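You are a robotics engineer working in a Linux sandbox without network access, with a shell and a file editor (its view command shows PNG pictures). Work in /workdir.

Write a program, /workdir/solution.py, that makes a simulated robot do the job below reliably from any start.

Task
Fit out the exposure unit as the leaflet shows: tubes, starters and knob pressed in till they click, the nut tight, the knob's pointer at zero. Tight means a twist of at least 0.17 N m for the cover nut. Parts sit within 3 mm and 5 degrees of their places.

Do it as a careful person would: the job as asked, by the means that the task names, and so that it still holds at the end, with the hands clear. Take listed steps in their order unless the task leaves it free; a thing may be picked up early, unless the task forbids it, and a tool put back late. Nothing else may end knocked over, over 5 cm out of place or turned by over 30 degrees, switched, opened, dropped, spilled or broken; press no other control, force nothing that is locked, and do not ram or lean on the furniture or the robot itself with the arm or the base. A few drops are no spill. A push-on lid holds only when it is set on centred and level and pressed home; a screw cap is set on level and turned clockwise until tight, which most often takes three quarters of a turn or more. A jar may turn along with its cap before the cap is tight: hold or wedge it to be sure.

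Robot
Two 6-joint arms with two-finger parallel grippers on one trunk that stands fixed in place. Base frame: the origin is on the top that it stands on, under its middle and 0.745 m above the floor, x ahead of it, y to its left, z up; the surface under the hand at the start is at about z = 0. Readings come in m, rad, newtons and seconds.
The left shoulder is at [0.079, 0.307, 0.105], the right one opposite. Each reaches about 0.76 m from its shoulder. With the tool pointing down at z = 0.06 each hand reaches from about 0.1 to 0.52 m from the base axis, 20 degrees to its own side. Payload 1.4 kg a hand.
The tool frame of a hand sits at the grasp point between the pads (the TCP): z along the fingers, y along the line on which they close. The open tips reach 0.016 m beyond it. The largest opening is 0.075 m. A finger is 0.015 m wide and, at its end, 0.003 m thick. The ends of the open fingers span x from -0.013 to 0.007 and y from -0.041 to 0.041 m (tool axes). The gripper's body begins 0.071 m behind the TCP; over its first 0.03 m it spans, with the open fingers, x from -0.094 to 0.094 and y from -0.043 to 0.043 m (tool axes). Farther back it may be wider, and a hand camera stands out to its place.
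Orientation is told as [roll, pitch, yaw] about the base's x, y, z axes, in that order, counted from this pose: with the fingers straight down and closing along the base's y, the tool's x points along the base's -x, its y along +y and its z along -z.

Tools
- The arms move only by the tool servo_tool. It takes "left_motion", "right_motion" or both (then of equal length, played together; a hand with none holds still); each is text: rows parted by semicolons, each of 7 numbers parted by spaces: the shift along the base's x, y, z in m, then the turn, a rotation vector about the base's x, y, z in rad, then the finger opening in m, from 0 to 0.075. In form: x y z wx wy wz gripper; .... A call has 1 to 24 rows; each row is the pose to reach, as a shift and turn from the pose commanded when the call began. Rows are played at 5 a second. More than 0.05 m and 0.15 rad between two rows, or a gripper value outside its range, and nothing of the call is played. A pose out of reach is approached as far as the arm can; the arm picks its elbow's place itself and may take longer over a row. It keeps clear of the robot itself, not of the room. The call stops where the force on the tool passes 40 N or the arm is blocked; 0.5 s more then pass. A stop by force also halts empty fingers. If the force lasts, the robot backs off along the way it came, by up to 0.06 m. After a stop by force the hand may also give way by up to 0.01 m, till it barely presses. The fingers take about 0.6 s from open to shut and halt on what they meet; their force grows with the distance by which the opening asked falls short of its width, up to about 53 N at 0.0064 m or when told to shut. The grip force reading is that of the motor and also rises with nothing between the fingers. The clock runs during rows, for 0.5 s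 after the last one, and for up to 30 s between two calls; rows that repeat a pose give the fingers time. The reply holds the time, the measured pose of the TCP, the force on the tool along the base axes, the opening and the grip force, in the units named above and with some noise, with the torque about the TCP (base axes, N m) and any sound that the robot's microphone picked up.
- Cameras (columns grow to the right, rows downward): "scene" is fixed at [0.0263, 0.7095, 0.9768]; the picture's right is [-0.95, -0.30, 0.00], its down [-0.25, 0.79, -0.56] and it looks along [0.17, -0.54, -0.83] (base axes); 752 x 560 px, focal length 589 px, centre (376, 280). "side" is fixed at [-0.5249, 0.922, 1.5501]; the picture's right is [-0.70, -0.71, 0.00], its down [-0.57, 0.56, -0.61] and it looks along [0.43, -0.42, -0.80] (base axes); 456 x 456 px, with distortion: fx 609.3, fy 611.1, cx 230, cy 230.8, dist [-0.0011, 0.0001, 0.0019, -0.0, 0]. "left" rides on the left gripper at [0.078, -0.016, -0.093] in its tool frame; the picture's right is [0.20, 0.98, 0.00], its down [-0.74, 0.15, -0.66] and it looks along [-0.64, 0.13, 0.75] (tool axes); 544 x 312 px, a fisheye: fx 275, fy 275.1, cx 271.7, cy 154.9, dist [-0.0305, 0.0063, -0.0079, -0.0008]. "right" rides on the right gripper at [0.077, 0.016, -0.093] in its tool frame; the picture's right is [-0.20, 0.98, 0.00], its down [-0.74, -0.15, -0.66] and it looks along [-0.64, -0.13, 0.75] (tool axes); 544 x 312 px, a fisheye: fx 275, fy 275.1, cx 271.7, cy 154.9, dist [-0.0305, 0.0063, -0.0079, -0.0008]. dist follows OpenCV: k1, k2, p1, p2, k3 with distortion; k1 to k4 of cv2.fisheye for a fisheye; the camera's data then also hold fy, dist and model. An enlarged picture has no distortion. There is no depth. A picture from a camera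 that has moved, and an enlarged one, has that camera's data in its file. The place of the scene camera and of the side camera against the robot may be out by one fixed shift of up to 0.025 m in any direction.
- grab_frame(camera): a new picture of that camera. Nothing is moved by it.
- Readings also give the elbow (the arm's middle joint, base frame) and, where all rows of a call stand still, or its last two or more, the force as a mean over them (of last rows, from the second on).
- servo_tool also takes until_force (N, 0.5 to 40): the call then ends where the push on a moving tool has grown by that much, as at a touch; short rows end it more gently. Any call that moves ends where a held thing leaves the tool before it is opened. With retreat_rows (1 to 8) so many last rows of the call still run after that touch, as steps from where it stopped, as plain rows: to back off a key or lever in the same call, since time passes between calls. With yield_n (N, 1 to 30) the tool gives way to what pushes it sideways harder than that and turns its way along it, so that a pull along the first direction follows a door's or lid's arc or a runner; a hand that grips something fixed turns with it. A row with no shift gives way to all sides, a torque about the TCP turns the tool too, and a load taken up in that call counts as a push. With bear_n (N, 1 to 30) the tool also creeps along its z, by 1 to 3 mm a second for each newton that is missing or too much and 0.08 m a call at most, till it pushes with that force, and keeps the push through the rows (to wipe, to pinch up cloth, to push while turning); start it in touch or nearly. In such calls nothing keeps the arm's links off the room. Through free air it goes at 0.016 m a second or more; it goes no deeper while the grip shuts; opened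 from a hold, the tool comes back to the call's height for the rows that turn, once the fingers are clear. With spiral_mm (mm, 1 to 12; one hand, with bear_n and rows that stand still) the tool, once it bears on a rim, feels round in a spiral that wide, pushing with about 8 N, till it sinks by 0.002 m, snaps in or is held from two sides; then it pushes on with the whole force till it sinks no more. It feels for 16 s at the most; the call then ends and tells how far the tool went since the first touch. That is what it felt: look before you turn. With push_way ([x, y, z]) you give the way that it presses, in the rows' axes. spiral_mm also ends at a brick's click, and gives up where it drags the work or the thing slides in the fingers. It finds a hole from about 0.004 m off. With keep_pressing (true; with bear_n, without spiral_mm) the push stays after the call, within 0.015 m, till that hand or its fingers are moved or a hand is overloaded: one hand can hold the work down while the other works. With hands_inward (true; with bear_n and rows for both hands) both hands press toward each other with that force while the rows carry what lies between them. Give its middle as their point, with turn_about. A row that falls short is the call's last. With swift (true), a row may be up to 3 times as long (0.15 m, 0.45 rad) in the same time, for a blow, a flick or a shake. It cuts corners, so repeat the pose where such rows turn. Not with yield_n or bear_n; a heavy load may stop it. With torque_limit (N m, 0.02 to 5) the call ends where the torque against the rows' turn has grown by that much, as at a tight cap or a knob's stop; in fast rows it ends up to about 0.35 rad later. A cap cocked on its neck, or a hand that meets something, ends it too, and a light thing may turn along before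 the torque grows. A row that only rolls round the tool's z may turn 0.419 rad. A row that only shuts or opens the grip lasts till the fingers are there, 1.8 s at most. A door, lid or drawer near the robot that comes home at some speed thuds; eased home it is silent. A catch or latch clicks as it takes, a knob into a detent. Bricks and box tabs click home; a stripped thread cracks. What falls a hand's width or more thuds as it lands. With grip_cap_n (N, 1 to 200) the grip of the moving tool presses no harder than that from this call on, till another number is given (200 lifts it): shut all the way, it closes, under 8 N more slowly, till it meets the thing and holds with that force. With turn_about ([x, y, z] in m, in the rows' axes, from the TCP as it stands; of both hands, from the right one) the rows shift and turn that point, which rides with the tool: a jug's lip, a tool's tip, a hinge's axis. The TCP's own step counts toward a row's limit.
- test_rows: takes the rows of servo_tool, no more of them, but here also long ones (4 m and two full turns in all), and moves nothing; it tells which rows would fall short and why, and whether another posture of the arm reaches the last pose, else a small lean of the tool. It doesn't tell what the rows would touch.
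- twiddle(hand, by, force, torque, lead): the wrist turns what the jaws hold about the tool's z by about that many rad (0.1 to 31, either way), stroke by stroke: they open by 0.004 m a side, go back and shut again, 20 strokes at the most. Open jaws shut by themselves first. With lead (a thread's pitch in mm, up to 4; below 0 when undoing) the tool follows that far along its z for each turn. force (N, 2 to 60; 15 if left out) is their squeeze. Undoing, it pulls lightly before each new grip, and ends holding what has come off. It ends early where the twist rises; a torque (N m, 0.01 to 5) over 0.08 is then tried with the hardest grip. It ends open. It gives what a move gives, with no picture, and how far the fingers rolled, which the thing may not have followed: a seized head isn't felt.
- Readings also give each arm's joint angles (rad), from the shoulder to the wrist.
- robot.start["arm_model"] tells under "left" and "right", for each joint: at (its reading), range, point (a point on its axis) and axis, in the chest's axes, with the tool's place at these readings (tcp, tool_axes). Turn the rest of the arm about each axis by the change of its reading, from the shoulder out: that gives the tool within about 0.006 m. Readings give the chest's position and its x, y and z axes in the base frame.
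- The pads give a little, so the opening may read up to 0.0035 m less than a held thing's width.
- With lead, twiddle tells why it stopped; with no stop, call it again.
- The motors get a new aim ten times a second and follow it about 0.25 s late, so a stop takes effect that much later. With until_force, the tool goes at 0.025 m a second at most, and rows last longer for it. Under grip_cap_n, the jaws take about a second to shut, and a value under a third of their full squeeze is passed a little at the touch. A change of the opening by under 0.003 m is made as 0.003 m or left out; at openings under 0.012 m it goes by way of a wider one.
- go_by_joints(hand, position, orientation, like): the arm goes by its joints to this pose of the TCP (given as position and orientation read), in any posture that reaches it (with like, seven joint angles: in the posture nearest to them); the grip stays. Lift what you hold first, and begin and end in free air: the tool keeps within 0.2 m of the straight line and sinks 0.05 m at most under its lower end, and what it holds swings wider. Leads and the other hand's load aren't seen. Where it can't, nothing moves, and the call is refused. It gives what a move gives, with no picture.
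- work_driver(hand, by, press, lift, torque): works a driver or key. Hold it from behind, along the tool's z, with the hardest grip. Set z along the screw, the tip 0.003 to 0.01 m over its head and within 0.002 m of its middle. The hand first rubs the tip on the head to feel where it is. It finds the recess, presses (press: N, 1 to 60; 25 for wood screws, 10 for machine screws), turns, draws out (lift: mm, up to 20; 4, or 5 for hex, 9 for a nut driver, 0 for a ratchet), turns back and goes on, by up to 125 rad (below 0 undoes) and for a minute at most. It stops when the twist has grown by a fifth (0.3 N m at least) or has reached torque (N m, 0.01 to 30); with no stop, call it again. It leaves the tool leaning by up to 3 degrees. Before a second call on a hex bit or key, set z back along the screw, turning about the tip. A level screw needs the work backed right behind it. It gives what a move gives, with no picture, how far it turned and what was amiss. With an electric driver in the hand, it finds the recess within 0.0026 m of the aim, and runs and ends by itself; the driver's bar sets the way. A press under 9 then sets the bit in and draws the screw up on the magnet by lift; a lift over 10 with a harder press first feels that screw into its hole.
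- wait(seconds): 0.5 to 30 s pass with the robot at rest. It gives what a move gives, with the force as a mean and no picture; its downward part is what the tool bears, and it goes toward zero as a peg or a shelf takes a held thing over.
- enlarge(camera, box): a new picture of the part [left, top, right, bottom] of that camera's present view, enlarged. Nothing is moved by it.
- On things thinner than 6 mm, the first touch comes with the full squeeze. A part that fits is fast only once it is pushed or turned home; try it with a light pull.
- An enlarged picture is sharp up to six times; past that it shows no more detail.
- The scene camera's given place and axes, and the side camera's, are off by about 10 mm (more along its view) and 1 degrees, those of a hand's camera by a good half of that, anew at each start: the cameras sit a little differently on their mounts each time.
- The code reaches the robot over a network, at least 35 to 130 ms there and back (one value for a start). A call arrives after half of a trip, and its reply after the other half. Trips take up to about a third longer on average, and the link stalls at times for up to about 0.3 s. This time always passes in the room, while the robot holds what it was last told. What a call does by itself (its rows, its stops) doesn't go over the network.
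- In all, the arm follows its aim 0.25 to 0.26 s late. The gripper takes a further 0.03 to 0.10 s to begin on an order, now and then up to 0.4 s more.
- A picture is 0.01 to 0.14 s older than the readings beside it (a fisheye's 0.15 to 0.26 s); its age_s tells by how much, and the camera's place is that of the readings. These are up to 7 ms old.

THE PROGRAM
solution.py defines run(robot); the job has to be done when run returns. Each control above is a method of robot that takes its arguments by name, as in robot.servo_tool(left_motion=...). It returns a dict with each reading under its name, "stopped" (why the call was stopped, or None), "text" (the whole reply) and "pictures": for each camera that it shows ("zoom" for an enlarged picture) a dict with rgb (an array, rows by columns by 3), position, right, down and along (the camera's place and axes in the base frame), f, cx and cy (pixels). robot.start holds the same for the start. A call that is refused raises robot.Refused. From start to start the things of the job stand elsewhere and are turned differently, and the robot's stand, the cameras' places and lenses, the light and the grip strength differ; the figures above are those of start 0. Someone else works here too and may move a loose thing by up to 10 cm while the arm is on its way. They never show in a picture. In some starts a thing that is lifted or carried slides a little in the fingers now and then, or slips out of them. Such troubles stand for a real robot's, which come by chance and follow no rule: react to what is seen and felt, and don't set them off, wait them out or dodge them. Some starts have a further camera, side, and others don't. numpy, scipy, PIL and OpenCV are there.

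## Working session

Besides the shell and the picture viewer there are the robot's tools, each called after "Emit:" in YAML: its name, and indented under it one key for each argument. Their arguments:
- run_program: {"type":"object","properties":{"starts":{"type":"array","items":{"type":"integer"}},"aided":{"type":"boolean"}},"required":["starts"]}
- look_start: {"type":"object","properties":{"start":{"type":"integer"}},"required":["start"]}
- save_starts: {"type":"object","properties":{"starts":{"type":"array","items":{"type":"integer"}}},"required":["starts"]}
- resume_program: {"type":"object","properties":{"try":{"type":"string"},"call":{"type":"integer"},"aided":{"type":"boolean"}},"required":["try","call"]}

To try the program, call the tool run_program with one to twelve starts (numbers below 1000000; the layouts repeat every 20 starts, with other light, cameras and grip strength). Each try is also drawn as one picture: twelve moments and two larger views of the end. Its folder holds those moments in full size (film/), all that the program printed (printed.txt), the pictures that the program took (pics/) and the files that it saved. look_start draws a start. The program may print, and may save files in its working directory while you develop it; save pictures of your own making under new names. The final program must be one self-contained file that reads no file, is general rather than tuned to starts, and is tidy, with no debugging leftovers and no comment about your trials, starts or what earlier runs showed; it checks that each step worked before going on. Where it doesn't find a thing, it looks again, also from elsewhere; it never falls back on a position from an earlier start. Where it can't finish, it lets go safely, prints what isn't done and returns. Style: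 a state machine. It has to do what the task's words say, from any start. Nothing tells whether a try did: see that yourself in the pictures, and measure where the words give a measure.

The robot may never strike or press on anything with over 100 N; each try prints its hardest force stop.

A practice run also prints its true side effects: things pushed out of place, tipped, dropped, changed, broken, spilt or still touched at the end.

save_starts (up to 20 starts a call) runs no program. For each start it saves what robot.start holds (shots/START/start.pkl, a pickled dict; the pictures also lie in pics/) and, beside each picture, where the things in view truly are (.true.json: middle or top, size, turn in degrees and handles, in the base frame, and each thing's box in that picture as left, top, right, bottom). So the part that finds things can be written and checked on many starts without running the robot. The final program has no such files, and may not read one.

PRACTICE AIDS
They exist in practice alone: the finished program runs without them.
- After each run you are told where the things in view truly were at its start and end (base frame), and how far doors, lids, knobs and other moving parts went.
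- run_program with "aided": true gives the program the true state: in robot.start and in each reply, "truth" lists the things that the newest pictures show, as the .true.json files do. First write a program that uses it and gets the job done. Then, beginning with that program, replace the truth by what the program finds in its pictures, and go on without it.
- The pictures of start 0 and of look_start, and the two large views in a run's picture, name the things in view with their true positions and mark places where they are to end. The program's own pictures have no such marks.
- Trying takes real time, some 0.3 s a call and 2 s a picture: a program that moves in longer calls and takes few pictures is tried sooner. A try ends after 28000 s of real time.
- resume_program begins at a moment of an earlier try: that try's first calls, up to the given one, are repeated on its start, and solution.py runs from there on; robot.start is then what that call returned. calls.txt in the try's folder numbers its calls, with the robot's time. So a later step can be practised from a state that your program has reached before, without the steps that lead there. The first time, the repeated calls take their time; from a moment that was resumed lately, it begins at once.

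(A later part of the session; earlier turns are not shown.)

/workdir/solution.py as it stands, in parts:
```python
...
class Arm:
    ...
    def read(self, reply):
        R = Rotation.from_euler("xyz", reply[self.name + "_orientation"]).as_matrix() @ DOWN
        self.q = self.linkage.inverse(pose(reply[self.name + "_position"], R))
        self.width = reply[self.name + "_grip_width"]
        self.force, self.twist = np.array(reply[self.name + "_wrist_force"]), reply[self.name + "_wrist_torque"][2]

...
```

```bash
cd /workdir; for s in 0 7; do echo == $s; grep  "STATE fetch\|TROUBLE\|AIM\|fingers.*(0, 200\|HOLD\|home\|SITS\|slide\|TEXT" runs/022_start$s/log.txt | head -16|cut -c1-220; done; grep -n "STATE\|TROUBLE\|GROPE\|HOLD\|PUSH\|home" runs/020_start17/log.txt | awk '/knob/{f=1} f' | head -60 | cut -c1-200; (python3 /tmp/m1.py KNOB 4 > /tmp/m1_kn.txt 2>&1 &)
```

```text
== 0
[62] AIM (0.0 -0.0 2.4)(-0.0 -24.0 -0.0)
[62] STATE fetch t 194 cpu 70 reflector right cost 18.7 (141.9 -398.6 12.0) -> (0.0 41.0 18.0) grip (0.0 -22.8 9.4) z [ 0.      0.4067 -0.9135]
[67]   slide right (-2.1 -0.5 -29.5)(-0.8 0.4 -0.1) left (0.2 1.1 0.1)(0.4 0.1 -0.2) F [-0.7 -0.5  1.9]
[69]   slide right (0.8 0.7 -19.8)(0.8 0.3 -0.2) left (-0.2 0.3 -0.1)(0.3 0.1 0.1) F [ 0.  -0.3  1.3]
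[69]   home right (-0.2 0.3 -0.1)(0.3 0.1 0.1) -> (-0.2 0.3 -0.1)(0.3 0.1 0.1) in 0
[70]   fingers right (0, 200) width 0.0122 53.9 moved (0.4 -0.0 0.0)(0.3 0.1 -0.8)
[71]   slide right (0.0 0.0 45.0)(0.0 0.0 0.0) left (-3.8 -2.2 -5.2)(-1.2 1.0 -0.1) F [ 0.5  1.2 -2.2]
[72]   HOLD (147.1 -439.9 43.7)(-4.3 -23.3 -17.0) grip (0.1 0.4 3.5)(1.9 -0.5 0.1) truth-est (-0.1 -0.1 -0.7) yaw -107.0 tilt 24
[77]   HOLD (-0.5 1.5 71.1)(0.6 -0.4 -0.0) grip (0.1 0.4 3.7)(1.8 -0.1 0.1) truth-est (0.5 0.5 -0.1) yaw -90.0 tilt 1
[78]   slide right (2.7 -1.4 -12.4)(-0.6 -3.5 0.0) left (1.3 -1.3 0.2)(-0.2 -0.6 -0.2) F [3.7 4.7 0.5]
[79]   HOLD (2.2 1.3 57.5)(0.1 -3.4 0.1) grip (0.1 0.4 3.7)(1.9 -0.1 0.1) truth-est (-0.2 0.7 -0.5) yaw -90.0 tilt 4
[87]   SITS True reflector truth-est (-1.0 1.0 0.0) yaw -90.0 tilt 0
== 7
[58] AIM (-0.0 0.0 2.4)(0.0 24.0 0.0)
[58] STATE fetch t 178 cpu 66 reflector right cost 18.3 (102.0 -412.0 12.0) -> (0.0 41.0 18.0) grip (0.0 36.3 8.9) z [ 0.      0.5299 -0.848 ]
[63]   slide right (-1.7 2.6 -31.2)(-0.9 1.0 0.6) left (-0.4 0.5 1.5)(0.4 0.2 0.3) F [ 0.  -0.3 -0.2]
[65]   slide right (-0.7 1.2 -18.6)(0.6 -0.1 0.5) left (-1.6 -0.4 -1.7)(0.1 0.1 -0.2) F [0.5 1.2 2.7]
[66]   home right (-1.6 -0.4 -1.7)(0.1 0.1 -0.2) -> (0.3 0.3 0.5)(-0.1 -0.0 -0.1) in 1
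[67]   fingers right (0, 200) width 0.0096 55.4 moved (0.8 -3.9 7.4)(-0.6 -1.1 0.0)
[68]   slide right (0.0 0.0 45.0)(0.0 0.0 0.0) left (-4.8 1.2 -5.5)(0.8 1.0 -0.5) F [ 0.6  0.  -1.5]
[69]   HOLD (104.2 -458.8 53.8)(17.2 -17.2 62.2) grip (0.0 1.7 -2.2)(8.1 0.7 -0.0) truth-est (3.8 2.8 -0.8) yaw 154.0 tilt 24
[73]   HOLD (-1.2 4.9 73.2)(0.3 -0.0 0.2) grip (0.4 1.4 -2.4)(8.2 0.1 0.0) truth-est (0.2 0.1 -0.2) yaw -90.0 tilt 1
[74]   slide right (3.5 -4.8 -14.9)(-0.3 -3.9 -0.2) left (-2.7 -0.9 -1.4)(-0.2 0.7 0.0) F [3.9 4.2 0.1]
[75]   HOLD (5.1 0.9 60.6)(-0.3 -4.4 -0.3) grip (0.7 1.5 -3.0)(8.7 -0.0 0.2) truth-est (0.9 1.1 -2.6) yaw -90.0 tilt 4
[83]   SITS True reflector truth-est (1.0 -0.0 0.0) yaw -90.0 tilt 0
570:[575] STATE fetch t 1309 cpu 180 knob right cost 0.2 (-138.3 -387.0 9.0) -> (-56.0 -122.0 64.0) grip (-2.0 -3.5 11.1) z [ 0.2034  0.3522 -0.9135]
577:[584]   home right (0.4 -1.0 0.0)(-0.0 0.2 -0.2) -> (0.4 -1.0 0.0)(-0.0 0.2 -0.2) in 0
581:[587]   HOLD (-82.3 -265.1 -9.0)(-4.0 1.6 27.5) grip (0.5 0.6 -0.2)(-0.3 0.2 -0.2) truth-est (-1.7 2.1 -2.0) yaw -66.0 tilt 1
582:[587] STATE seat t 1334 cpu 184
586:[591]   HOLD (0.3 0.3 23.4)(-0.4 -1.3 0.1) grip (0.6 0.6 -0.1)(-0.1 1.0 -0.4) truth-est (0.7 0.7 -0.4) yaw -94.0 tilt 4
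590:[593]   HOLD (-1.9 -3.8 14.1)(17.5 -8.9 0.1) grip (0.6 0.7 -0.3)(-0.2 -0.0 -0.4) truth-est (0.9 1.8 -1.1) yaw -92.0 tilt 24
591:[593]   home right (-0.2 -0.2 0.4)(-0.2 -1.1 -0.3) -> (-0.2 -0.2 0.4)(-0.2 -1.1 -0.3) in 0
592:[596]   GROPE (0.7 -0.4 10.5)(0.7 -0.8 -0.1) F [2.9 4.5 4.1]
597:[601]   HOLD (-1.2 -0.3 25.7)(0.1 -0.8 0.2) grip (0.5 0.5 -0.1)(0.1 0.9 -0.4) truth-est (1.2 0.3 -0.7) yaw -94.0 tilt 4
601:[603]   HOLD (-3.4 -1.8 12.5)(10.2 -16.8 -0.1) grip (0.6 0.7 -0.2)(-0.1 0.4 -0.4) truth-est (1.4 0.8 -0.5) yaw -91.0 tilt 23
602:[603]   home right (-0.5 -0.5 2.0)(-0.2 -0.5 -0.0) -> (-0.5 -0.5 2.0)(-0.2 -0.5 -0.0) in 0
603:[606]   GROPE (-0.7 1.1 10.5)(1.0 -0.6 -0.1) F [3.  4.4 3.8]
608:[611]   HOLD (2.8 -1.5 25.4)(-0.0 -0.5 -0.4) grip (0.6 0.7 -0.1)(0.1 0.8 -0.5) truth-est (1.2 0.5 -0.4) yaw -94.0 tilt 4
612:[613]   HOLD (-1.3 -3.8 13.8)(17.6 -9.4 0.1) grip (0.6 0.7 -0.2)(0.0 0.3 -0.4) truth-est (1.3 0.8 -0.8) yaw -92.0 tilt 24
613:[613]   home right (-0.9 -0.2 0.7)(-0.2 -0.6 -0.2) -> (-0.9 -0.2 0.7)(-0.2 -0.6 -0.2) in 0
614:[616]   GROPE (1.7 -0.9 10.7)(0.7 -1.1 -0.1) F [2.1 2.6 4.4]
619:[621]   HOLD (1.4 0.2 26.4)(0.1 -0.7 0.1) grip (0.5 0.5 -0.0)(0.3 0.8 -0.4) truth-est (0.6 0.8 -0.4) yaw -94.0 tilt 4
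623:[623]   HOLD (1.0 -4.1 13.2)(20.1 0.7 -0.1) grip (0.5 0.5 -0.1)(0.3 0.3 -0.1) truth-est (1.0 1.1 -0.2) yaw -94.0 tilt 24
624:[623]   home right (-0.9 -0.5 1.3)(-0.1 -0.7 -0.0) -> (-0.9 -0.5 1.3)(-0.1 -0.7 -0.0) in 0
625:[626]   GROPE (2.1 -1.5 10.2)(0.5 -0.7 -0.5) F [2.  3.4 3.2]
627:[628] TROUBLE Trouble('the knob does not go in')
628:[628] STATE recover t 1448 cpu 201
631:[635]   GROPE (5.9 -94.5 -53.7)(0.2 0.1 -32.8) F [-0.6 -1.6  4.8]
633:[638] STATE take_bearings t 1468 cpu 202
637:[643] STATE survey t 1480 cpu 203
640:[647] STATE choose t 1488 cpu 205
641:[647] STATE fetch t 1488 cpu 205 knob right cost 0.4 (-49.5 -216.2 9.0) -> (-56.0 -122.0 64.0) grip (-0.0 -5.3 10.5) z [ 0.      0.5299 -0.848 ]
648:[655]   home right (-0.5 -0.7 -0.6)(-0.0 0.1 0.0) -> (-0.5 -0.7 -0.6)(-0.0 0.1 0.0) in 0
652:[658]   HOLD (5.8 -95.5 -9.4)(-2.2 1.2 -31.6) grip (0.0 1.1 0.2)(0.1 -0.5 0.1) truth-est (1.2 1.5 -1.6) yaw -127.0 tilt 0
653:[658] STATE seat t 1511 cpu 208
657:[663]   HOLD (-0.2 -1.6 19.4)(-0.2 0.4 0.3) grip (0.1 1.3 0.2)(0.1 -0.1 -0.0) truth-est (0.2 1.6 -0.4) yaw -95.0 tilt 2
661:[665]   HOLD (0.8 -5.2 13.9)(20.3 -0.2 0.7) grip (0.1 1.4 0.2)(-0.2 0.2 -0.4) truth-est (0.2 2.2 0.1) yaw -95.0 tilt 23
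662:[666]   home right (-0.9 0.6 0.5)(-0.3 0.3 -0.7) -> (-0.0 0.5 -0.2)(-0.4 -0.8 0.3) in 1
663:[669]   GROPE (2.4 2.3 10.6)(1.0 -0.6 -0.1) F [2.1 2.9 3.5]
668:[674]   HOLD (0.8 -2.2 26.4)(-0.6 0.0 -0.5) grip (-0.0 1.8 0.0)(0.2 0.1 -0.0) truth-est (0.2 3.2 -1.4) yaw -96.0 tilt 2
672:[676]   HOLD (0.7 -4.2 14.5)(20.2 0.0 0.4) grip (0.1 1.4 0.2)(-0.0 0.1 -0.3) truth-est (0.3 2.2 -0.5) yaw -96.0 tilt 23
673:[676]   home right (-0.6 -0.5 -0.0)(-0.2 0.0 -0.4) -> (-0.6 -0.5 -0.0)(-0.2 0.0 -0.4) in 0
674:[679]   GROPE (-0.4 -2.2 2.8)(-0.0 -0.3 -0.1) F [2.3 4.  2.3]
675:[679] STATE press t 1568 cpu 215
676:[680]   PUSH 12 (-0.2 -0.4 4.4)(0.6 -0.8 0.2) F [ 0.   1.5 12. ]
678:[681]   PUSH 18 (-0.7 -0.5 4.2)(0.7 -0.9 0.3) F [ 1.4  4.1 16.9]
679:[682]   PUSH 23 (-1.6 -0.6 3.4)(0.7 -0.6 0.5) F [-0.1  2.8 20.5]
680:[683]   PUSH 0 (-0.6 -2.8 1.2)(0.4 -0.5 -0.1) F [ 0.8  0.7 -4.7]
681:[683] STATE release t 1575 cpu 215
683:[686] STATE dial t 1580 cpu 215
690:[695]   home left (0.6 1.3 -1.4)(0.0 0.0 0.3) -> (0.6 1.3 -1.4)(0.0 0.0 0.3) in 0
696:[703] STATE check t 1605 cpu 219
701:[705] STATE choose t 1605 cpu 220
702:[705] STATE fetch t 1605 cpu 220 pane left cost 1.4 (79.9 339.6 9.0) -> (0.0 41.0 60.0) grip (2.8 113.0 13.7) z [ 0.2756 -0.     -0.9613]
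709:[713]   home left (0.3 0.4 -0.5)(-0.1 -0.0 0.1) -> (0.3 0.4 -0.5)(-0.1 -0.0 0.1) in 0
713:[716]   HOLD (83.7 291.5 -6.8)(-1.1 -0.2 -0.5) grip (0.7 0.1 0.9)(-0.2 -0.2 0.0) truth-est (0.3 -1.5 -0.2) yaw -90.0 tilt 1
714:[716] STATE seat t 1625 cpu 221
718:[720]   HOLD (0.2 -0.1 28.8)(-0.3 0.3 0.1) grip (0.4 -0.1 0.8)(-0.3 -0.0 -0.0) truth-est (0.8 -0.9 0.2) yaw -90.0 tilt 0
722:[722]   HOLD (-3.8 -6.3 15.4)(-2.1 2.2 -0.1) grip (0.2 0.0 1.2)(-0.3 -0.0 -0.2) truth-est (0.8 -0.7 0.6) yaw -90.0 tilt 3
723:[724]   GROPE (0.6 1.2 2.9)(0.2 0.0 0.2) F [ 3.6 -1.  -1.8]
724:[724] STATE release t 1648 cpu 229
726:[727] STATE check t 1653 cpu 229
733:[732] STATE choose t 1662 cpu 230
734:[732] STATE finish t 1662 cpu 230
```

```bash
cd /workdir; cp -r src /tmp/src_ctx13a; cat src/b_vision.py
```

```text
# ---------------------------------------------------------------- pictures and model fitting

GROUND, BLUE, WHITE, BLACK, STEEL, GREEN, RED, BRASS, VIOLET, HAND = range(10)
PAINT = np.array([(150, 138, 118), (65, 90, 125), (235, 230, 222), (50, 50, 50), (150, 148, 145), (45, 140, 75),
                  (205, 40, 40), (175, 125, 25), (180, 165, 220), (50, 50, 50)], float)
CHANNELS = np.array([[1 / 3, 1 / 3, 1 / 3], [-1, 0, 1], [-0.6, 1.2, -0.6]])


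class View:
    """A picture with its camera. `T` is the camera's pose as far as it is known."""

    def __init__(self, picture, gains=1.0):
        self.rgb = np.minimum(np.asarray(picture["rgb"]) * gains + 0.5, 255).astype(np.uint8)
        self.blown = np.maximum(self.rgb, picture["rgb"])[..., 2] > 250
        axes = np.array([picture["right"], picture["down"], picture["along"]], float).T
        self.T = pose(picture["position"], squared_up(axes))
        self.f = np.array([picture["f"], picture.get("fy", picture["f"])], float)
        self.c = np.array([picture["cx"], picture["cy"]], float) - 0.5
        self.k = np.array(picture["dist"], float) if picture.get("model") == "fisheye" else None
        self.size = np.array(self.rgb.shape[1::-1])
        self.channels = (self.rgb.astype(np.float32) @ CHANNELS.T).astype(np.float32)
        self.cover, self.slopes = [], {}
        self.open = np.ones(self.rgb.shape[:2], bool)

    def bend(self, angle):
        return angle * (1 + sum(k * angle ** (2 * i + 2) for i, k in enumerate(self.k)))

    def project(self, P):
        X = (P - self.T[:3, 3]) @ self.T[:3, :3]
        if self.k is None:
            return X[..., :2] / np.maximum(X[..., 2:], 1e-4) * self.f + self.c
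        r = norm(X[..., :2], axis=-1, keepdims=True) + 1e-12
        return X[..., :2] / r * self.bend(np.minimum(np.arctan2(r, X[..., 2:]), 1.4)) * self.f + self.c

    def rays(self, uv):
        m = (np.asarray(uv, float) - self.c) / self.f
        if self.k is not None:
            r = norm(m, axis=-1, keepdims=True) + 1e-12
            angles = np.linspace(0, 1.4, 200)
            m = m / r * np.tan(np.interp(r, self.bend(angles), angles))
        return unit(np.concatenate([m, np.ones_like(m[..., :1])], -1)) @ self.T[:3, :3].T

    def on_level(self, uv, z):
        """Where the rays through these pixels meet the level plane at height z."""
        d = self.rays(uv)
        return self.T[:3, 3] + d * ((z - self.T[2, 3]) / np.minimum(d[..., 2:], -1e-3))

    def inside(self, uv, margin=3):
        ok = np.all((uv >= margin) & (uv <= self.size - 1 - margin), axis=-1)
        if self.k is not None:
            ok &= norm((uv - self.c) / self.f, axis=-1) < 0.98
        return ok

    def pixels(self, uv):
        """The rows and columns of the pixels nearest to uv."""
        u, v = np.moveaxis(np.clip(np.rint(uv), 0, self.size - 1).astype(int), -1, 0)
        return v, u

    def lattice(self, step):
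        return np.mgrid[0:self.size[1]:step, 0:self.size[0]:step].transpose(1, 2, 0)[..., ::-1].astype(float)

    def levelled(self, cell):
        """The same picture as a camera at this place would take it looking straight down, a pixel for each cell."""
        half = int(1.4 * self.T[2, 3] / cell)
        top = View({"rgb": np.zeros((2 * half, 2 * half, 3), np.uint8), "position": self.T[:3, 3], "right": -EY,
                    "down": -EX, "along": -EZ, "f": self.T[2, 3] / cell, "cx": half, "cy": half})
        uv = self.project(top.on_level(top.lattice(1), 0)).astype(np.float32)
        top.channels = cv2.remap(cv2.GaussianBlur(self.channels, (0, 0), 0.8), uv, None, cv2.INTER_LINEAR)
        top.open = self.inside(uv, 6) & self.open[self.pixels(uv)]
        return top

    def blank_out(self, bodies):
        """Marks the pixels that show these bodies or the hand as of no use."""
        uv = self.lattice(3)
        free = np.isinf(cast([*bodies, *self.cover], self.T[:3, 3], self.rays(uv).reshape(-1, 3))[0])
        free = ndimage.binary_erosion(free.reshape(uv.shape[:2]) & self.inside(uv, 0), border_value=1)
        self.open = np.kron(free, np.ones((3, 3), bool))[:self.size[1], :self.size[0]]

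    def painted(self):
        """For each paint, which pixels could have it."""
        r, g, b = np.log(cv2.GaussianBlur(self.rgb, (0, 0), 0.7) + 8.0).transpose(2, 0, 1)
        red, blue, light = r - g, b - g, np.exp(g - np.percentile(g, 85))
        grey = (np.abs(red + 0.02) < 0.08) & (np.abs(blue - 0.025) < 0.11)
        soft = cv2.GaussianBlur(self.rgb.astype(np.float32), (0, 0), 0.9)
        lead = soft[..., 1:2] - soft + 128
        greener = np.minimum(lead - cv2.medianBlur(np.clip(lead, 0, 255).astype(np.uint8), 25), lead - 126)[..., ::2].min(2) > 5
        return {BLUE: (red < -0.08) & (blue > 0.1), WHITE: (red > -0.2) & (red < 0.4) & (np.abs(blue) < 0.17),
                BLACK: grey & (light < 0.75), STEEL: grey | (light > 1.3), GREEN: (red < -0.25) & (blue < -0.08) | greener,
                RED: red > 0.5, VIOLET: (blue > 0.1) & (red > 0.14 - blue) & (red > -0.08) | self.blown,
                BRASS: (blue < -0.3 - red) & (red > -0.05) & (red < 0.45)}

    def pixel_size(self, p):
        return norm(p - self.T[:3, 3], axis=-1) / self.f[0]

    def slope(self, blur):
        """Colour gradients (rows, columns, direction, channel), scaled to read as the height of a step."""
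        if blur not in self.slopes:
            soft = cv2.GaussianBlur(self.channels, (0, 0), blur)
            both = [cv2.Sobel(soft, cv2.CV_32F, dx, 1 - dx, ksize=1) for dx in (1, 0)]
            self.slopes = {blur: np.stack(both, 2) * (1.25 * blur)}
        return self.slopes[blur]


def box(x0, x1, y0, y1, z0, z1, paint):
    return wedge(z0, (x0, x1, y0, y1), z1, (x0, x1, y0, y1), paint)


def wedge(z0, section0, z1, section1, paint):
    """The block between two level rectangles (x0, x1, y0, y1): its eight corners and its paint."""
    levels = sorted([(z0, section0), (z1, section1)])
    return [(x, y, z) for z, s in levels for x in sorted(s[:2]) for y in sorted(s[2:])], paint


class Shape:
    """A rigid model made of blocks and of rounds along z (x, y, radius, bore, z0, z1, paint)."""

    FACES = np.array([(0, 1, 2), (4, 6, 5), (0, 4, 1), (2, 3, 6), (0, 2, 4), (1, 5, 3)])
    EDGES = np.array([(a, a | bit) for a in range(8) for bit in (1, 2, 4) if not a & bit])

    def __init__(self, blocks=(), rounds=()):
        self.corners = np.array([corners for corners, _ in blocks], float).reshape(-1, 8, 3)
        self.paints = np.array([paint for _, paint in blocks], int)
        self.rounds = np.array(rounds, float).reshape(-1, 7)
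        a, b, c = (self.corners[:, self.FACES[:, k]] for k in range(3))
        self.normals = unit(np.cross(b - a, c - a))
        self.offsets = (self.normals * a).sum(2)
        self.points = self.edges(np.zeros(3), lambda at: np.full(len(at), 0.004))[0]
        self.lo, self.hi = self.points.min(0), self.points.max(0)
        ring = spins(12)[:, :3, 0]
        self.pieces = [*self.corners, *[np.vstack([(x, y, z) + r * ring for z in zs]) for x, y, r, _, *zs, _ in self.rounds]]

    def contains(self, P, margin):
        """Which of the points lie in the shape grown by the margin."""
        x, y, r, _, z0, z1, _ = self.rounds.T
        in_block = (np.einsum("...i,kfi->...kf", P, self.normals) < self.offsets + margin).all(-1).any(-1)
        X, Y, Z = np.moveaxis(P[..., None], -2, 0)
        return in_block | ((np.hypot(X - x, Y - y) < r + margin) & (Z > z0 - margin) & (Z < z1 + margin)).any(-1)

    @staticmethod
    def passing(eye, d, centres, radii):
        """The pairs of a ray and a ball that it passes through."""
        to = centres - eye
        return np.nonzero((to ** 2).sum(1) - (d @ to.T) ** 2 < radii ** 2)

    def block_hits(self, eye, d):
        centres = self.corners.mean(1)
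        ray, k = self.passing(eye, d, centres, norm(self.corners - centres[:, None], axis=2).max(1))
        rate = np.einsum("pfi,pi->pf", self.normals[k], d[ray])
        t = (self.offsets - self.normals @ eye)[k] / np.where(rate == 0, 1e-12, rate)
        enter = np.where(rate < 0, t, -np.inf)
        hit = enter.max(1) <= np.where(rate < 0, np.inf, t).min(1)
        ray, k, enter = ray[hit], k[hit], enter[hit]
        yield ray, enter.max(1), self.paints[k], self.normals[k, enter.argmax(1)]

    def round_hits(self, eye, d):
        x, y, r, _, z0, z1, _ = self.rounds.T
        ray, k = self.passing(eye, d, np.c_[x, y, (z0 + z1) / 2], np.hypot(r, (z1 - z0) / 2))
        x, y, r, bore, z0, z1, paint = self.rounds[k].T
        flat, rise, e = d[ray] * (1, 1, 0), d[ray, 2] + 1e-12, np.c_[eye[0] - x, eye[1] - y, 0 * x]
        a, b = (flat ** 2).sum(1) + 1e-12, (flat * e).sum(1)
        for radius, side in ((r, 1), (bore, -1)):
            root = b * b - a * ((e * e).sum(1) - radius ** 2)
            t = (-b - side * np.sqrt(np.abs(root))) / a
            hit = (root > 0) & (eye[2] + t * rise > z0) & (eye[2] + t * rise < z1)
            yield ray[hit], t[hit], paint[hit], side * unit(e + t[:, None] * flat)[hit]
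        t = (np.where(rise < 0, z1, z0) - eye[2]) / rise
        off = norm(e + t[:, None] * flat, axis=1)
        hit = (off < r) & (off >= bore)
        yield ray[hit], t[hit], paint[hit], -np.sign(rise[hit])[:, None] * EZ

    def hits(self, eye, d):
        """All that the rays d from eye meet: the ray's number, depth, paint and surface normal."""
        if len(self.corners):
            yield from self.block_hits(eye, d)
        if len(self.rounds):
            yield from self.round_hits(eye, d)

    def edges(self, eye, step):
        """Points and directions on all that may show as an edge from eye; step(points) gives their spacing."""
        lines, P, D = [self.corners[:, self.EDGES].reshape(-1, 2, 3)], [], []
        for x, y, r, bore, z0, z1, _ in self.rounds:
            for radius, z in itertools.product((r, bore)[:1 + (bore > 0)], (z0, z1)):
                count = np.clip(2 * np.pi * radius / step(np.array([[x, y, z]]))[0], 8, 48)
                a = np.linspace(0, 2 * np.pi, int(count), endpoint=False)
                P.append(np.c_[x + radius * np.cos(a), y + radius * np.sin(a), np.full(len(a), z)])
                D.append(np.c_[-np.sin(a), np.cos(a), 0 * a])
            e = eye[:2] - (x, y)
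            for side in (-1, 1):
                a = np.arctan2(e[1], e[0]) + side * np.arccos(r / max(norm(e), r))
                lines.append([[(x + r * np.cos(a), y + r * np.sin(a), z) for z in (z0, z1)]])
        start, end = np.concatenate(lines).transpose(1, 0, 2)
        counts = np.minimum(np.rint(norm(end - start, axis=1) / step((start + end) / 2)), 90).astype(int)
        line = np.repeat(np.arange(len(counts)), counts)
        share = (np.arange(len(line)) - (counts.cumsum() - counts)[line] + 0.5) / counts[line]
        P.append(start[line] + share[:, None] * (end - start)[line])
        D.append(unit(end - start)[line])
        return np.vstack(P), np.vstack(D)


def cast(bodies, eye, d):
    """Depth, paint and surface normal of what the rays d from eye meet first among the (shape, pose) pairs."""
    depth, paint, normal = np.full(len(d), np.inf), np.zeros(len(d), int), np.tile(EZ, (len(d), 1))
    for shape, T in bodies:
        for ray, t, colour, n in shape.hits(apply(inv(T), eye), d @ T[:3, :3]):
            nearer = np.flatnonzero((t > 0) & (t < depth[ray]))
            k = nearer[np.argsort(-t[nearer])]
            depth[ray[k]], paint[ray[k]], normal[ray[k]] = t[k], colour[k], n[k] @ T[:3, :3].T
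    return depth, paint, normal


class Outline:
    """The edge points of a shape that a view shows, with the change of colour to expect across each."""

    def __init__(self, view, shape, T, others=(), spacing=7, clip=True):
        eye = view.T[:3, 3]
        P, D = shape.edges(apply(inv(T), eye), lambda at: spacing * view.pixel_size(apply(T, at)))
        W = apply(T, P)
        uv = view.project(W)
        along = (view.project(W + 1e-4 * D @ T[:3, :3].T) - uv) / 1e-4
        reach = norm(W - eye, axis=1)
        keep = ((W - eye) @ view.T[:3, 2] > 0.02) & (norm(along, axis=1) * reach > 0.25 * view.f[0])
        self.total = int(keep.sum())
        if clip:
            keep &= view.inside(uv)
        P, uv, reach, n = P[keep], uv[keep], reach[keep], unit(along[keep]) @ [[0, 1], [-1, 0]]
        bodies = [(shape, T), *others, *view.cover]
        pixel, rays = reach / view.f[0], [view.rays(uv + s * n) for s in (-0.3, 0.3)]
        (ta, pa, na), (tb, pb, nb) = (cast(bodies, eye, d) for d in rays)
        behind = (np.minimum([ta, tb], 9) - reach) / pixel
        touch = (np.abs(behind * (np.array(rays) * [na, nb]).sum(2)) < 1) & (np.abs(behind) < 25)
        seen = touch.any(0) & (touch | (behind > -2.5)).all(0) & (pa != HAND) & (pb != HAND)
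        keep = seen & ((pa != pb) | ((na * nb).sum(1) < 0.6) | (~touch & (behind > 10)).any(0))
        _, first = np.unique(np.round(P * 5000), axis=0, return_index=True)
        keep &= np.isin(np.arange(len(P)), first)
        self.view, self.P, self.n = view, P[keep], n[keep]
        pa, pb, na, nb = pa[keep], pb[keep], na[keep], nb[keep]
        a, b = (PAINT[p] * (0.55 + 0.45 * np.maximum(m[:, 2:], 0)) @ CHANNELS.T for p, m in ((pa, na), (pb, nb)))
        change = b - a
        vague = ((pa == GROUND) | (pb == GROUND)) & (pa != BLACK) & (pb != BLACK)
        change[vague, 0] *= 0.25
        shiny = (pa == STEEL) | (pb == STEEL) | vague & ((pa == WHITE) | (pb == WHITE))
        self.signed = (norm(change, axis=1) > 28) & ~shiny & ((pa != pb) | (pa == WHITE))
        self.change = unit(change)
        self.weight = np.where(self.signed, 1.0, 0.6)

    def response(self, step):
        """How much the colour steps (points, ..., channel) look like each point's edge, from 0 to 1."""
        extra = (slice(None),) + (None,) * (step.ndim - 2)
        size = np.where(self.signed[extra], np.maximum((step * self.change[extra]).sum(-1), 0), norm(step, axis=-1))
        return size ** 2 / (size ** 2 + np.where(self.signed, 22.0, 14.0)[extra] ** 2), size

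    def score(self, T, shifts, blur):
        """The mean response with the shape at T moved by each of the shifts."""
        uv = self.view.project(apply(T, self.P)[:, None] + shifts[None])
        pixels = self.view.pixels(uv)
        slope = self.view.slope(blur)[pixels]
        step = slope[:, :, 0] * self.n[:, :1, None] + slope[:, :, 1] * self.n[:, 1:, None]
        good = np.where(self.view.inside(uv) & self.view.open[pixels], self.response(step)[0], 0.25)
        return self.weight @ good / max(self.weight.sum(), 8)

    def candidates(self, T, width):
        """Edges found across each point within `width` pixels: their offsets and strengths."""
        uv = self.view.project(apply(T, self.P))
        s = np.arange(-width - 2.0, width + 2.1, 0.5)
        across = uv[:, None] + s[None, :, None] * self.n[:, None]
        tangent = (self.n @ [[0, -1], [1, 0]])[:, None]
        colour = sum(cv2.remap(self.view.channels, (across + t * tangent).astype(np.float32), None, cv2.INTER_LINEAR,
                               borderMode=cv2.BORDER_REPLICATE) for t in (-2, -1, 0, 1, 2)) / 5
        good, size = self.response(ndimage.gaussian_filter1d(colour, 1.6, axis=1, order=1) * 6.0)
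        left, middle, right = size[:, :-2], size[:, 1:-1], size[:, 2:]
        peak = (middle > left) & (middle >= right)
        offset = s[1:-1] + 0.25 * (left - right) / np.where(peak, left - 2 * middle + right, -1e9)
        return offset, np.where(peak, good[:, 1:-1], 0)

    def jacobian(self, T):
        W = apply(T, self.P)
        uv = self.view.project(W)
        push = np.stack([((self.view.project(W + 1e-5 * e) - uv) * self.n).sum(1) / 1e-5 for e in np.eye(3)], 1)
        return np.c_[push, np.cross(W - T[:3, 3], push)]


class Fit:
    """A shape's pose refined on the edges in some views, from a guess T with covariance `prior`."""

    def __init__(self, views, shape, T, prior, others=(), widths=(12, 6, 3, 1.5, 1), spacing=7, centre=None):
        belief = np.linalg.inv(prior + 1e-12 * np.eye(6))
        centre = T if centre is None else centre
        self.T, self.cov, self.support, self.points = T, prior, 0.0, 0
        for width in widths:
            outlines = [o for o in (Outline(v, shape, self.T, others, spacing) for v in views) if len(o.P)]
            if not outlines:
                self.support, self.points = 0.0, 0
                return
            found = [o.candidates(self.T, int(np.ceil(2.5 * width))) for o in outlines]
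            offset, strength = (np.vstack(part) for part in zip(*found))
            J = np.vstack([o.jacobian(self.T) for o in outlines])
            weight = np.concatenate([o.weight for o in outlines])
            drift, step = gap(self.T, centre), np.zeros(6)
            for sigma in width * np.array([1, 1, 0.8, 0.8, 0.6, 0.6]):
                near = strength * np.exp(-0.5 * ((offset - (J @ step)[:, None]) / sigma) ** 2)
                sure = near.sum(1)
                target = (near * offset).sum(1) / (sure + 1e-9)
                w = weight * sure / (sure + 0.25) / (sigma + 0.5) ** 2 * min(1.0, 80 / len(J))
                H = J.T @ (J * w[:, None]) + belief
                step = np.linalg.solve(H, J.T @ (w * target) - belief @ drift)
            self.T, self.cov = moved(self.T, step[:3], step[3:]), np.linalg.inv(H)
            close = strength * np.exp(-0.5 * ((offset - (J @ step)[:, None]) / 1.5) ** 2)
            self.support, self.points = float(weight @ close.max(1) / weight.sum()), len(J)


def search(view, shape, poses, shifts, blur, others=(), keep=1, spacing=10):
    """The best few of all poses combined with all shifts, each with its score."""
    found = []
    for T in poses:
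        outline = Outline(view, shape, T, others, spacing, clip=False)
        if len(outline.P):
            scores = np.concatenate([outline.score(T, part, blur) for part in np.array_split(shifts, 1 + len(shifts) // 800)])
            found.append((scores.max(), moved(T, shifts[scores.argmax()])))
    return sorted(found, key=lambda entry: -entry[0])[:keep]


def grid(reach, step, a=EX, b=EY):
    """Shifts that fill a disc in the plane of a and b."""
    ticks = np.arange(-np.ceil(reach / step), np.ceil(reach / step) + 1) * step
    return np.array([u * a + v * b for u in ticks for v in ticks if np.hypot(u, v) <= reach + step / 2])


def locate(view, shape, T, cov, others=(), tries=14):
    """The best fit of a shape that is expected at T with covariance cov; it searches first if the doubt is wide."""
    P = apply(T, shape.points)
    shown = P[view.inside(view.project(P))]
    middle = (shown if len(shown) else P).mean(0)
    pixel, arm = view.pixel_size(middle), lever(middle - T[:3, 3])[:3]
    across = view.T[:3, :2].T @ arm
    doubt = np.sqrt(np.linalg.eigvalsh(across @ cov @ across.T).max()) / pixel
    if doubt < 6:
        return Fit([view], shape, T, cov, others, widths=(max(doubt, 3), 3, 1.5, 1))
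    steps = np.random.default_rng(1).multivariate_normal(np.zeros(6), cov, tries) * (np.arange(tries) > 0)[:, None]
    steps -= steps @ across.T @ np.linalg.solve(across @ cov @ across.T, across @ cov)
    blur = float(np.clip(np.rint(doubt / 8), 2, 6))
    shifts = grid(2.8 * doubt * pixel, 1.5 * blur * pixel, *view.T[:3, :2].T)
    found = search(view, shape, [moved(T, step[:3], step[3:]) for step in steps], shifts, blur, others, keep=3)
    fits = [Fit([view], shape, start, cov, others, widths=(8, 5, 3, 1.5, 1), centre=T) for _, start in found or [(0, T)]]
    return max(fits, key=lambda fit: fit.support)


def likeness(view, shape, T, others):
    """How far the picture has the shape's paints where the shape should show, and how much of it is in sight."""
    eye, uv = view.T[:3, 3], np.clip(view.project(apply(T, shape.points)), -view.size, 2 * view.size)
    uv = np.stack(np.meshgrid(*np.linspace(uv.min(0), uv.max(0), 48).T), -1).reshape(-1, 2)
    rays = view.rays(uv)
    depth, paint, _ = cast([(shape, T)], eye, rays)
    shown = (depth < cast([*others, *view.cover], eye, rays)[0] + 0.002) & view.inside(uv) & np.isfinite(depth)
    masks, counts = view.painted(), np.bincount(paint[shown], minlength=HAND)
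    counts[STEEL] *= counts[STEEL] == counts.sum()
    shares = [masks[p][view.pixels(uv[shown & (paint == p)])].mean() for p in masks if counts[p]]
    weights = [np.sqrt(counts[p]) for p in masks if counts[p]]
    return np.average(shares, weights=weights) if shares else 0.0, shown.sum() / max(np.isfinite(depth).sum(), 1)
```

```bash
cd /workdir; cat src/d_linkage.py src/f_search.py; ./build.sh; python3 - <<'EOF'
import ast,re,collections
s=open('/workdir/solution.py').read(); t=ast.parse(s)
names=collections.Counter(re.findall(r'[A-Za-z_]\w*',s))
for n in ast.walk(t):
    if isinstance(n,(ast.FunctionDef,ast.ClassDef)) and names[n.name]<2: print('unused def',n.name)
    if isinstance(n,ast.Name) and isinstance(n.ctx,ast.Store) and names[n.id]<2: print('unused name',n.id)
    if isinstance(n,ast.Attribute) and isinstance(n.ctx,ast.Store) and names[n.attr]<2: print('unused attr',n.attr)
    if isinstance(n,ast.FunctionDef):
        used={x.id for x in ast.walk(n) if isinstance(x,ast.Name) and isinstance(x.ctx,ast.Load)}
        for a in n.args.args:
            if a.arg not in used and a.arg!='self': print('unused arg',n.name,a.arg)
        for x in ast.walk(n):
            if isinstance(x,ast.Name) and isinstance(x.ctx,ast.Store) and x.id not in used and x.id!='_': print('unused local',n.name,x.id)
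print(max(map(len,s.split('\n'))), sum(len(l)>140 for l in s.split('\n')))
EOF
cat /tmp/m1_kn.txt
```

```text
# ---------------------------------------------------------------- arm geometry

class Linkage:
    """Closed-form kinematics of an arm, for one set of joint angles or for many at once.

    The right arm is the mirror image of the left one. Poses are in the robot's base frame."""

    REACH, UPPER, FORE, WRIST, TOOL = 0.02, 0.264, np.array([-0.06, 0.245]), 0.074, np.array([0.044, 0, 0.1662])

    def __init__(self, model, chest, side):
        self.mirror = np.outer([1, side, 1, 1], [1, side, 1, 1])
        self.foot = (np.array([*model["point"][0][:2], model["point"][1][2]]) + chest) * (1, side, 1)
        self.low, self.high = np.array(model["range"])[[0, 1, 3, 4, 5, 6]].T
        self.side = side

    def frames(self, q):
        """For a left arm: a point on each joint's axis, those axes, and the tool's pose."""
        yaw, shoulder, elbow, wrist, swing, roll = np.moveaxis(np.asarray(q, float)[..., None], -2, 0)
        out = np.cos(yaw) * EX - np.sin(yaw) * EY
        across = np.cross(EZ, out)

        def pitched(angle):
            return np.cos(angle) * out - np.sin(angle) * EZ, np.sin(angle) * out + np.cos(angle) * EZ

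        fore, hand = pitched(shoulder + elbow), pitched(shoulder + elbow + wrist)
        p2 = self.foot + self.REACH * out
        p3 = p2 + self.UPPER * pitched(shoulder)[1]
        p4 = p3 + self.FORE[0] * fore[0] + self.FORE[1] * fore[1]
        p5 = p4 + self.WRIST * hand[1]
        z = np.sin(swing) * hand[1] - np.cos(swing) * across
        x = np.cos(roll) * hand[0] - np.sin(roll) * np.cross(z, hand[0])
        T = np.zeros(z.shape[:-1] + (4, 4))
        T[..., :3, :] = np.stack([x, np.cross(z, x), z, p5 + self.TOOL[0] * x + self.TOOL[2] * z], -1)
        T[..., 3, 3] = 1
        points = np.stack([self.foot + 0 * out, p2, p3, p4, p5, p5], -2)
        return points, np.stack([0 * out - EZ, across, across, across, -hand[0], -z], -2), T

    def forward(self, q):
        return self.frames(q)[2] * self.mirror

    def joints(self, q):
        """The places of the joints and their axes."""
        points, axes, _ = self.frames(q)
        return points * (1, self.side, 1), axes * (self.side, 1, self.side)

    def inverse(self, T):
        """The joint angles for tool poses T; not a number where a pose is out of reach."""
        T = T * self.mirror
        x, z = T[..., :3, 0], T[..., :3, 2]
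        w = T[..., :3, 3] - self.TOOL[0] * x - self.TOOL[2] * z - self.foot
        out = unit(w * (1, 1, 0))
        across = np.cross(EZ, out)
        swing = np.arccos(np.clip(-(z * across).sum(-1), -1, 1))
        pitch = np.arctan2(-(z * out).sum(-1), -z[..., 2]) + np.pi
        rest = np.cos(pitch)[..., None] * out - np.sin(pitch)[..., None] * EZ
        roll = np.arctan2(-(x * np.cross(z, rest)).sum(-1), (x * rest).sum(-1))
        r = (w * out).sum(-1) - self.REACH - self.WRIST * np.sin(pitch)
        h = w[..., 2] - self.WRIST * np.cos(pitch)
        fore = norm(self.FORE)
        cosine = (r * r + h * h - self.UPPER ** 2 - fore ** 2) / (2 * self.UPPER * fore)
        bend = np.arccos(np.where(np.abs(cosine) < 1, cosine, np.nan))
        shoulder = np.arctan2(r, h) - np.arctan2(fore * np.sin(bend), self.UPPER + fore * np.cos(bend))
        elbow = bend - np.arctan2(*self.FORE)
        return np.stack([np.arctan2(-out[..., 1], out[..., 0]), shoulder, elbow, pitch - shoulder - elbow, swing, roll], -1)

    def room(self, q):
        """How far the joint angles are from their limits and from the stretched elbow."""
        low = np.maximum(self.low, (-2.0, -1.3, 0.55, -1.5, 0.5, -3))
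        return np.nan_to_num(np.minimum(q - low, self.high - q).min(-1), nan=-9.0)

    def weight_torques(self, q, force, point, own):
        """The torque about each joint from a share of the arm's own weight and from a vertical force at a point of the tool."""
        points, axes, T = self.frames(q)
        p2, p3, p4, p5 = (points[..., k, :] for k in (1, 2, 3, 4))
        masses = [(1, 1.0, (p2 + p3) / 2), (2, 0.9, (p3 + p4) / 2), (2, 0.45, p4), (3, 0.4, p5), (5, 0.9, p5 + 0.05 * T[..., :3, 2])]
        loads = [(last, -9.8 * kg * own * EZ, at) for last, kg, at in masses] + [(5, force, T[..., :3, :3] @ point + T[..., :3, 3])]
        return sum((axes * np.cross(at[..., None, :] - points, f)).sum(-1) * (np.arange(6) <= last) for last, f, at in loads)
# ---------------------------------------------------------------- finding things

AREA = np.array([(-0.36, -0.66), (0.37, 0.62)])


def turned(attitudes, count):
    return combine(spins(count), np.array([pose(R=R) for R in attitudes]))


def lies(kind):
    """The attitudes, all the way round, in which a part may lie."""
    if not kind.small:
        return turned([LYING if kind is TUBE else np.eye(3)], 60)[:60 // min(len(kind.turns), 2)]
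    standing = spins(24 // len(kind.turns))
    return np.vstack([standing, [pose(R=DOWN)], turned([LYING], 24)])


def on_table(P):
    return np.all((P[..., :2] > AREA[0]) & (P[..., :2] < AREA[1]), axis=-1)


def within_unit(T):
    return np.all(np.abs(T[:2, 3]) < UNIT.hi[:2])


def spots(view, paint, least, most):
    """The middles of the patches of a paint whose area (square metres) lies within the bounds, largest first."""
    mask = (view.painted()[paint] & view.open).astype(np.uint8)
    _, _, stats, middles = cv2.connectedComponentsWithStats(mask)
    areas = stats[1:, cv2.CC_STAT_AREA] * view.pixel_size(view.on_level(middles[1:], 0)) ** 2
    return [middles[1 + k] for k in np.argsort(-areas) if least < areas[k] < most]


def best_fit(view, shape, starts, others, least):
    """Of the fits from these starting poses, the one that matches best and is none of the other bodies; None if its
    support, its likeness or the share of it that is in sight is under the least."""
    rated = []
    for T in starts:
        fit = Fit([view], shape, T, spread(0.008, (6, 6, 8)), others, widths=(8, 5, 3, 2, 1.5, 1))
        alike, fit.shown = likeness(view, shape, fit.T, others)
        known = any(body is shape and shape.contains(apply(inv(at), fit.T[:3, 3]), 0.003) for body, at in others)
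        if np.all(np.array([fit.support, alike, fit.shown]) > least) and not known:
            rated.append((fit.support + alike + 0.3 * fit.shown, fit))
    return max(rated, key=lambda entry: entry[0])[1] if rated else None


def find_unit(view, shape):
    """The unit, anywhere in the view, with its front toward the robot."""
    view.blank_out([])
    top = view.levelled(0.003)
    for uv in spots(view, BLUE, 0.008, 0.3)[:2]:
        middle = view.on_level(uv, 0.04)[:2]
        starts = [pose((*middle, z), yaw=yaw * DEG) for yaw in range(-48, 49, 6) for z in (-0.02, 0, 0.02)]
        found = search(top, shape, starts, grid(0.11, 0.008), 2, keep=6, spacing=7)
        fit = best_fit(view, shape, [T for _, T in found], [], (0.5, 0.5, 0.4))
        if fit and on_table(fit.T[:3, 3]) and fit.T[2, 2] > np.cos(7 * DEG):
            return fit
    return None


def likely_poses(view, kind, level):
    """A few rough poses in which a large part may lie on this level; it may be only partly in sight."""
    top, found, poses = view.levelled(0.003), [], []
    painted = view.painted()[kind.paint][view.pixels(view.project(top.on_level(top.lattice(1), 0)))] & top.open
    painted, sample = ndimage.maximum_filter(painted, 9), kind.shape.points[::len(kind.shape.points) // 24]
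    tile = np.array([(x, y, 0) for x in np.arange(-0.1, 0.1, 0.007) for y in np.arange(-0.1, 0.1, 0.007)])
    for middle, lie in itertools.product(view.T[:3, 3] * (1, 1, 0) + grid(0.25, 0.2), lies(kind)):
        T = kind.resting(lie[:3, :3], *middle[:2], level)
        pixels = top.pixels(top.project(apply(T, sample)[:, None] + tile))
        likely = on_table(middle + tile) & (painted[pixels].mean(0) > 0.45) & ((painted | ~top.open)[pixels].mean(0) > 0.85)
        if likely.any():
            found += search(top, kind.shape, [T], tile[likely], 1.5, spacing=5)
    for _, T in sorted(found, key=lambda entry: -entry[0]):
        if len(poses) < 4 and all(norm(gap(T, other) * (1, 1, 0, 0, 0, 0.1)) > 0.015 for other in poses):
            poses.append(T)
    return poses


def find_on_table(view, kind, others):
    """A large part that lies flat on the table."""
    return best_fit(view, kind.shape, likely_poses(view, kind, 0), others, (0.56, 0.85, 0.5))


def find_on_unit(view, kind, others):
    """A large part that lies on, in or against the unit, perhaps aslant."""
    starts = [T for level in (0.025, 0.05) for T in likely_poses(view, kind, level) if np.all(np.abs(T[:2, 3]) < UNIT.hi[:2] + 0.06)]
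    for _ in range(3):
        starts += kind.seats
        starts += [moved(starts[k % len(starts)], *CHANCE.normal(0, [(0.01, 0.01, 0.004), (0.06, 0.06, 0.03)])) for k in range(30)]
        fit = best_fit(view, kind.shape, starts, others, (0.5, 0.62, 0.5))
        starts = [fit.T] if fit else []
    return fit


def find_small(view, kind, place, level, others):
    """A small part, in an enlarged view of its place; it may stand, lie or be upside down."""
    starts = np.array([kind.resting(T[:3, :3], *place[:2], level) for T in lies(kind)])
    postures = [starts[np.rint(starts[:, 2, 2]) == up] for up in (1, 0, -1)]
    found = [T for poses in postures for _, T in search(view, kind.shape, poses, grid(0.016, 0.0015), 4, others, 3, 5)]
    return best_fit(view, kind.shape, found, others, (0.5, 0.62, 0.7))


def in_sight(view, P, others):
    """The pixels of these points, and which of them the view shows."""
    eye, uv = view.T[:3, 3], view.project(P)
    depth = cast([*others, *view.cover], eye, unit(P - eye))[0]
    return view.pixels(uv), view.inside(uv) & (depth > norm(P - eye, axis=1) - 0.004)


def to_its_caps(view, T, others):
    """A tube's pose, slid along its axis to where the picture shows its coloured length."""
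    z, shifts = np.arange(-210, 211) * 0.001, np.arange(-100, 101) * 0.001
    facing = unit(apply(inv(T), view.T[:3, 3]) * (1, 1, 0))
    lines = [z[:, None] * EZ + 0.0075 * rot(a * EZ) @ facing for a in np.linspace(-1.05, 1.05, 7)]
    pixels, shown = in_sight(view, apply(T, np.vstack(lines)), others)
    shown &= ~view.blown[pixels] & (view.rgb[pixels][:, 1] > 45)
    usable, coloured = (mask.reshape(len(lines), -1).sum(0) for mask in (shown, shown & view.painted()[VIOLET][pixels]))
    violet, plain = 2 * coloured > usable, (usable > 1) & (coloured == 0)
    wrong = np.where(np.abs(z - shifts[:, None]) < 0.098, plain, violet).sum(1) + 50 * np.abs(shifts)
    return T @ pose(shifts[wrong.argmin()] * EZ) if wrong.min() < wrong[len(shifts) // 2] - 2.5 else T


def to_its_ends(view, T, others):
    """The reflector's pose, slid along its rib to where its ends match best."""
    fits = [Fit([view], REFLECTOR.shape, T @ pose(0.006 * k * EY), spread(0.002, 0.5), others, widths=(3, 1.5, 1)) for k in range(-3, 4)]
    best = max(fits, key=lambda fit: fit.support)
    return T @ pose((inv(T) @ best.T)[1, 3] * EY) if best.support > fits[3].support + 0.025 else T


def to_its_dial(view, T, others):
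    """The cover's pose, turned end for end if the dial's figures show at the other end."""
    dial, contrasts = np.mgrid[-0.085:-0.02:0.0015, -0.032:0.032:0.0015, -0.005:0:1].reshape(3, -1).T, []
    for option in T @ spins(2):
        pixels, shown = in_sight(view, apply(option, dial[np.abs(dial[:, 1]) > 0.012]), others)
        light = view.channels[pixels][shown, 0]
        contrasts.append(np.percentile(light, 97) - np.percentile(light, 65) if shown.mean() > 0.5 else 25)
    return T @ spins(2)[int(contrasts[1] > contrasts[0] + 10)]


def to_its_collar(view, T, others):
    """The nut's pose, turned over if its collar shows on the other side."""
    kept, turned_over = (Fit([view], NUT.shape, option, spread(0.002, 2), others, widths=(5, 3, 1.5, 1)) for option in (T, T @ pose(0.005 * EZ, DOWN)))
    return turned_over.T if turned_over.support > max(kept.support + 0.1, 0.6) else T


def to_its_pointer(view, T, others):
    """The knob's pose, turned about its axis, or over, to where its pointer shows."""
    options = combine(np.array([T, T @ pose(R=DOWN)]), spins(120))
    lines = apply_all(options, np.linspace((0.005, 0, 0.009), (0.012, 0, 0.009), 8))
    pixels, shown = in_sight(view, lines.reshape(-1, 3), [(KNOB.shape, T), *others])
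    white = (shown & view.painted()[WHITE][pixels] & (view.rgb[pixels][:, 1] > 90)).reshape(2, 120, -1).mean(2)
    best = ndimage.uniform_filter1d(white, 7, mode="wrap").argmax()
    return options[best] if white.flat[best] > 0.6 and white[0, 0] < 0.2 else T


def put_right(view, kind, T, others):
    """The pose T, corrected in what the outline of a part leaves in doubt."""
    remedy = {TUBE: to_its_caps, REFLECTOR: to_its_ends, COVER: to_its_dial, NUT: to_its_collar, KNOB: to_its_pointer}.get(kind)
    return remedy(view, T, others) if remedy else T


def settled(kind, T, eye, terrain, board):
    """The pose T, moved along the line of sight until the part rests on what is under it, and its covariance."""
    if kind.broad and within_unit(T) or any(kind.lies_in(T, seat) for seat in kind.seats):
        return T, spread(0.003, 3)
    up, rough = T[2, :3], T
    flat = EZ * np.sign(up[2]) if abs(up[2]) > 0.7 else unit(up * (1, 1, 0))
    for _ in range(2):
        levels = terrain.maps[0][terrain.cells(apply(T, kind.cloud))]
        if kind is TUBE and TUBE_REST.contains(apply(inv(board) @ T, [(0, 0, -0.05), (0, 0, 0.05)]), 0.015).all():
            levels = np.full(len(levels), CRADLE)
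        share = np.mean(levels == levels.max())
        level = share > 0.6 and flat @ up > np.cos((20 if share > 0.95 and kind.small else 5) * DEG)
        R = turn_onto(rough[:3, :3] @ flat, EZ) @ rough[:3, :3] if level else rough[:3, :3]
        z = kind.resting(R, 0, 0, levels.max())[2, 3] if level else (levels - kind.cloud @ R[2]).max()
        T = pose(eye + (T[:3, 3] - eye) * (z - eye[2]) / (T[2, 3] - eye[2]), R)
    if abs(z - rough[2, 3]) > 0.013:
        return rough, spread(0.005, 5)
    return T, spread((0.004, 0.004, 0.001), (1.5, 1.5, 4)) if level else spread(0.004, 5)
2105 solution.py
152 8
0 knob at base [ 133. -341.   18.] yaw 68 up 1 cost 18.2
2 knob at base [ 157. -304.    9.] yaw -144 up 1 cost 17.1
2 knob at base [ 147. -276.    9.] yaw -144 up 1 cost 15.8
4 knob at base [ 128. -254.    9.] yaw -32 up 1 cost 21.8
4 knob at base [ 133. -270.    9.] yaw -32 up 1 cost 21.9
4 knob at base [ 136. -278.    9.] yaw -32 up 1 cost 22.0
9 knob at base [ 155. -312.    9.] yaw -55 up 1 cost 22.8
10 knob at base [ 150. -268.    9.] yaw -162 up 1 cost 17.5
```

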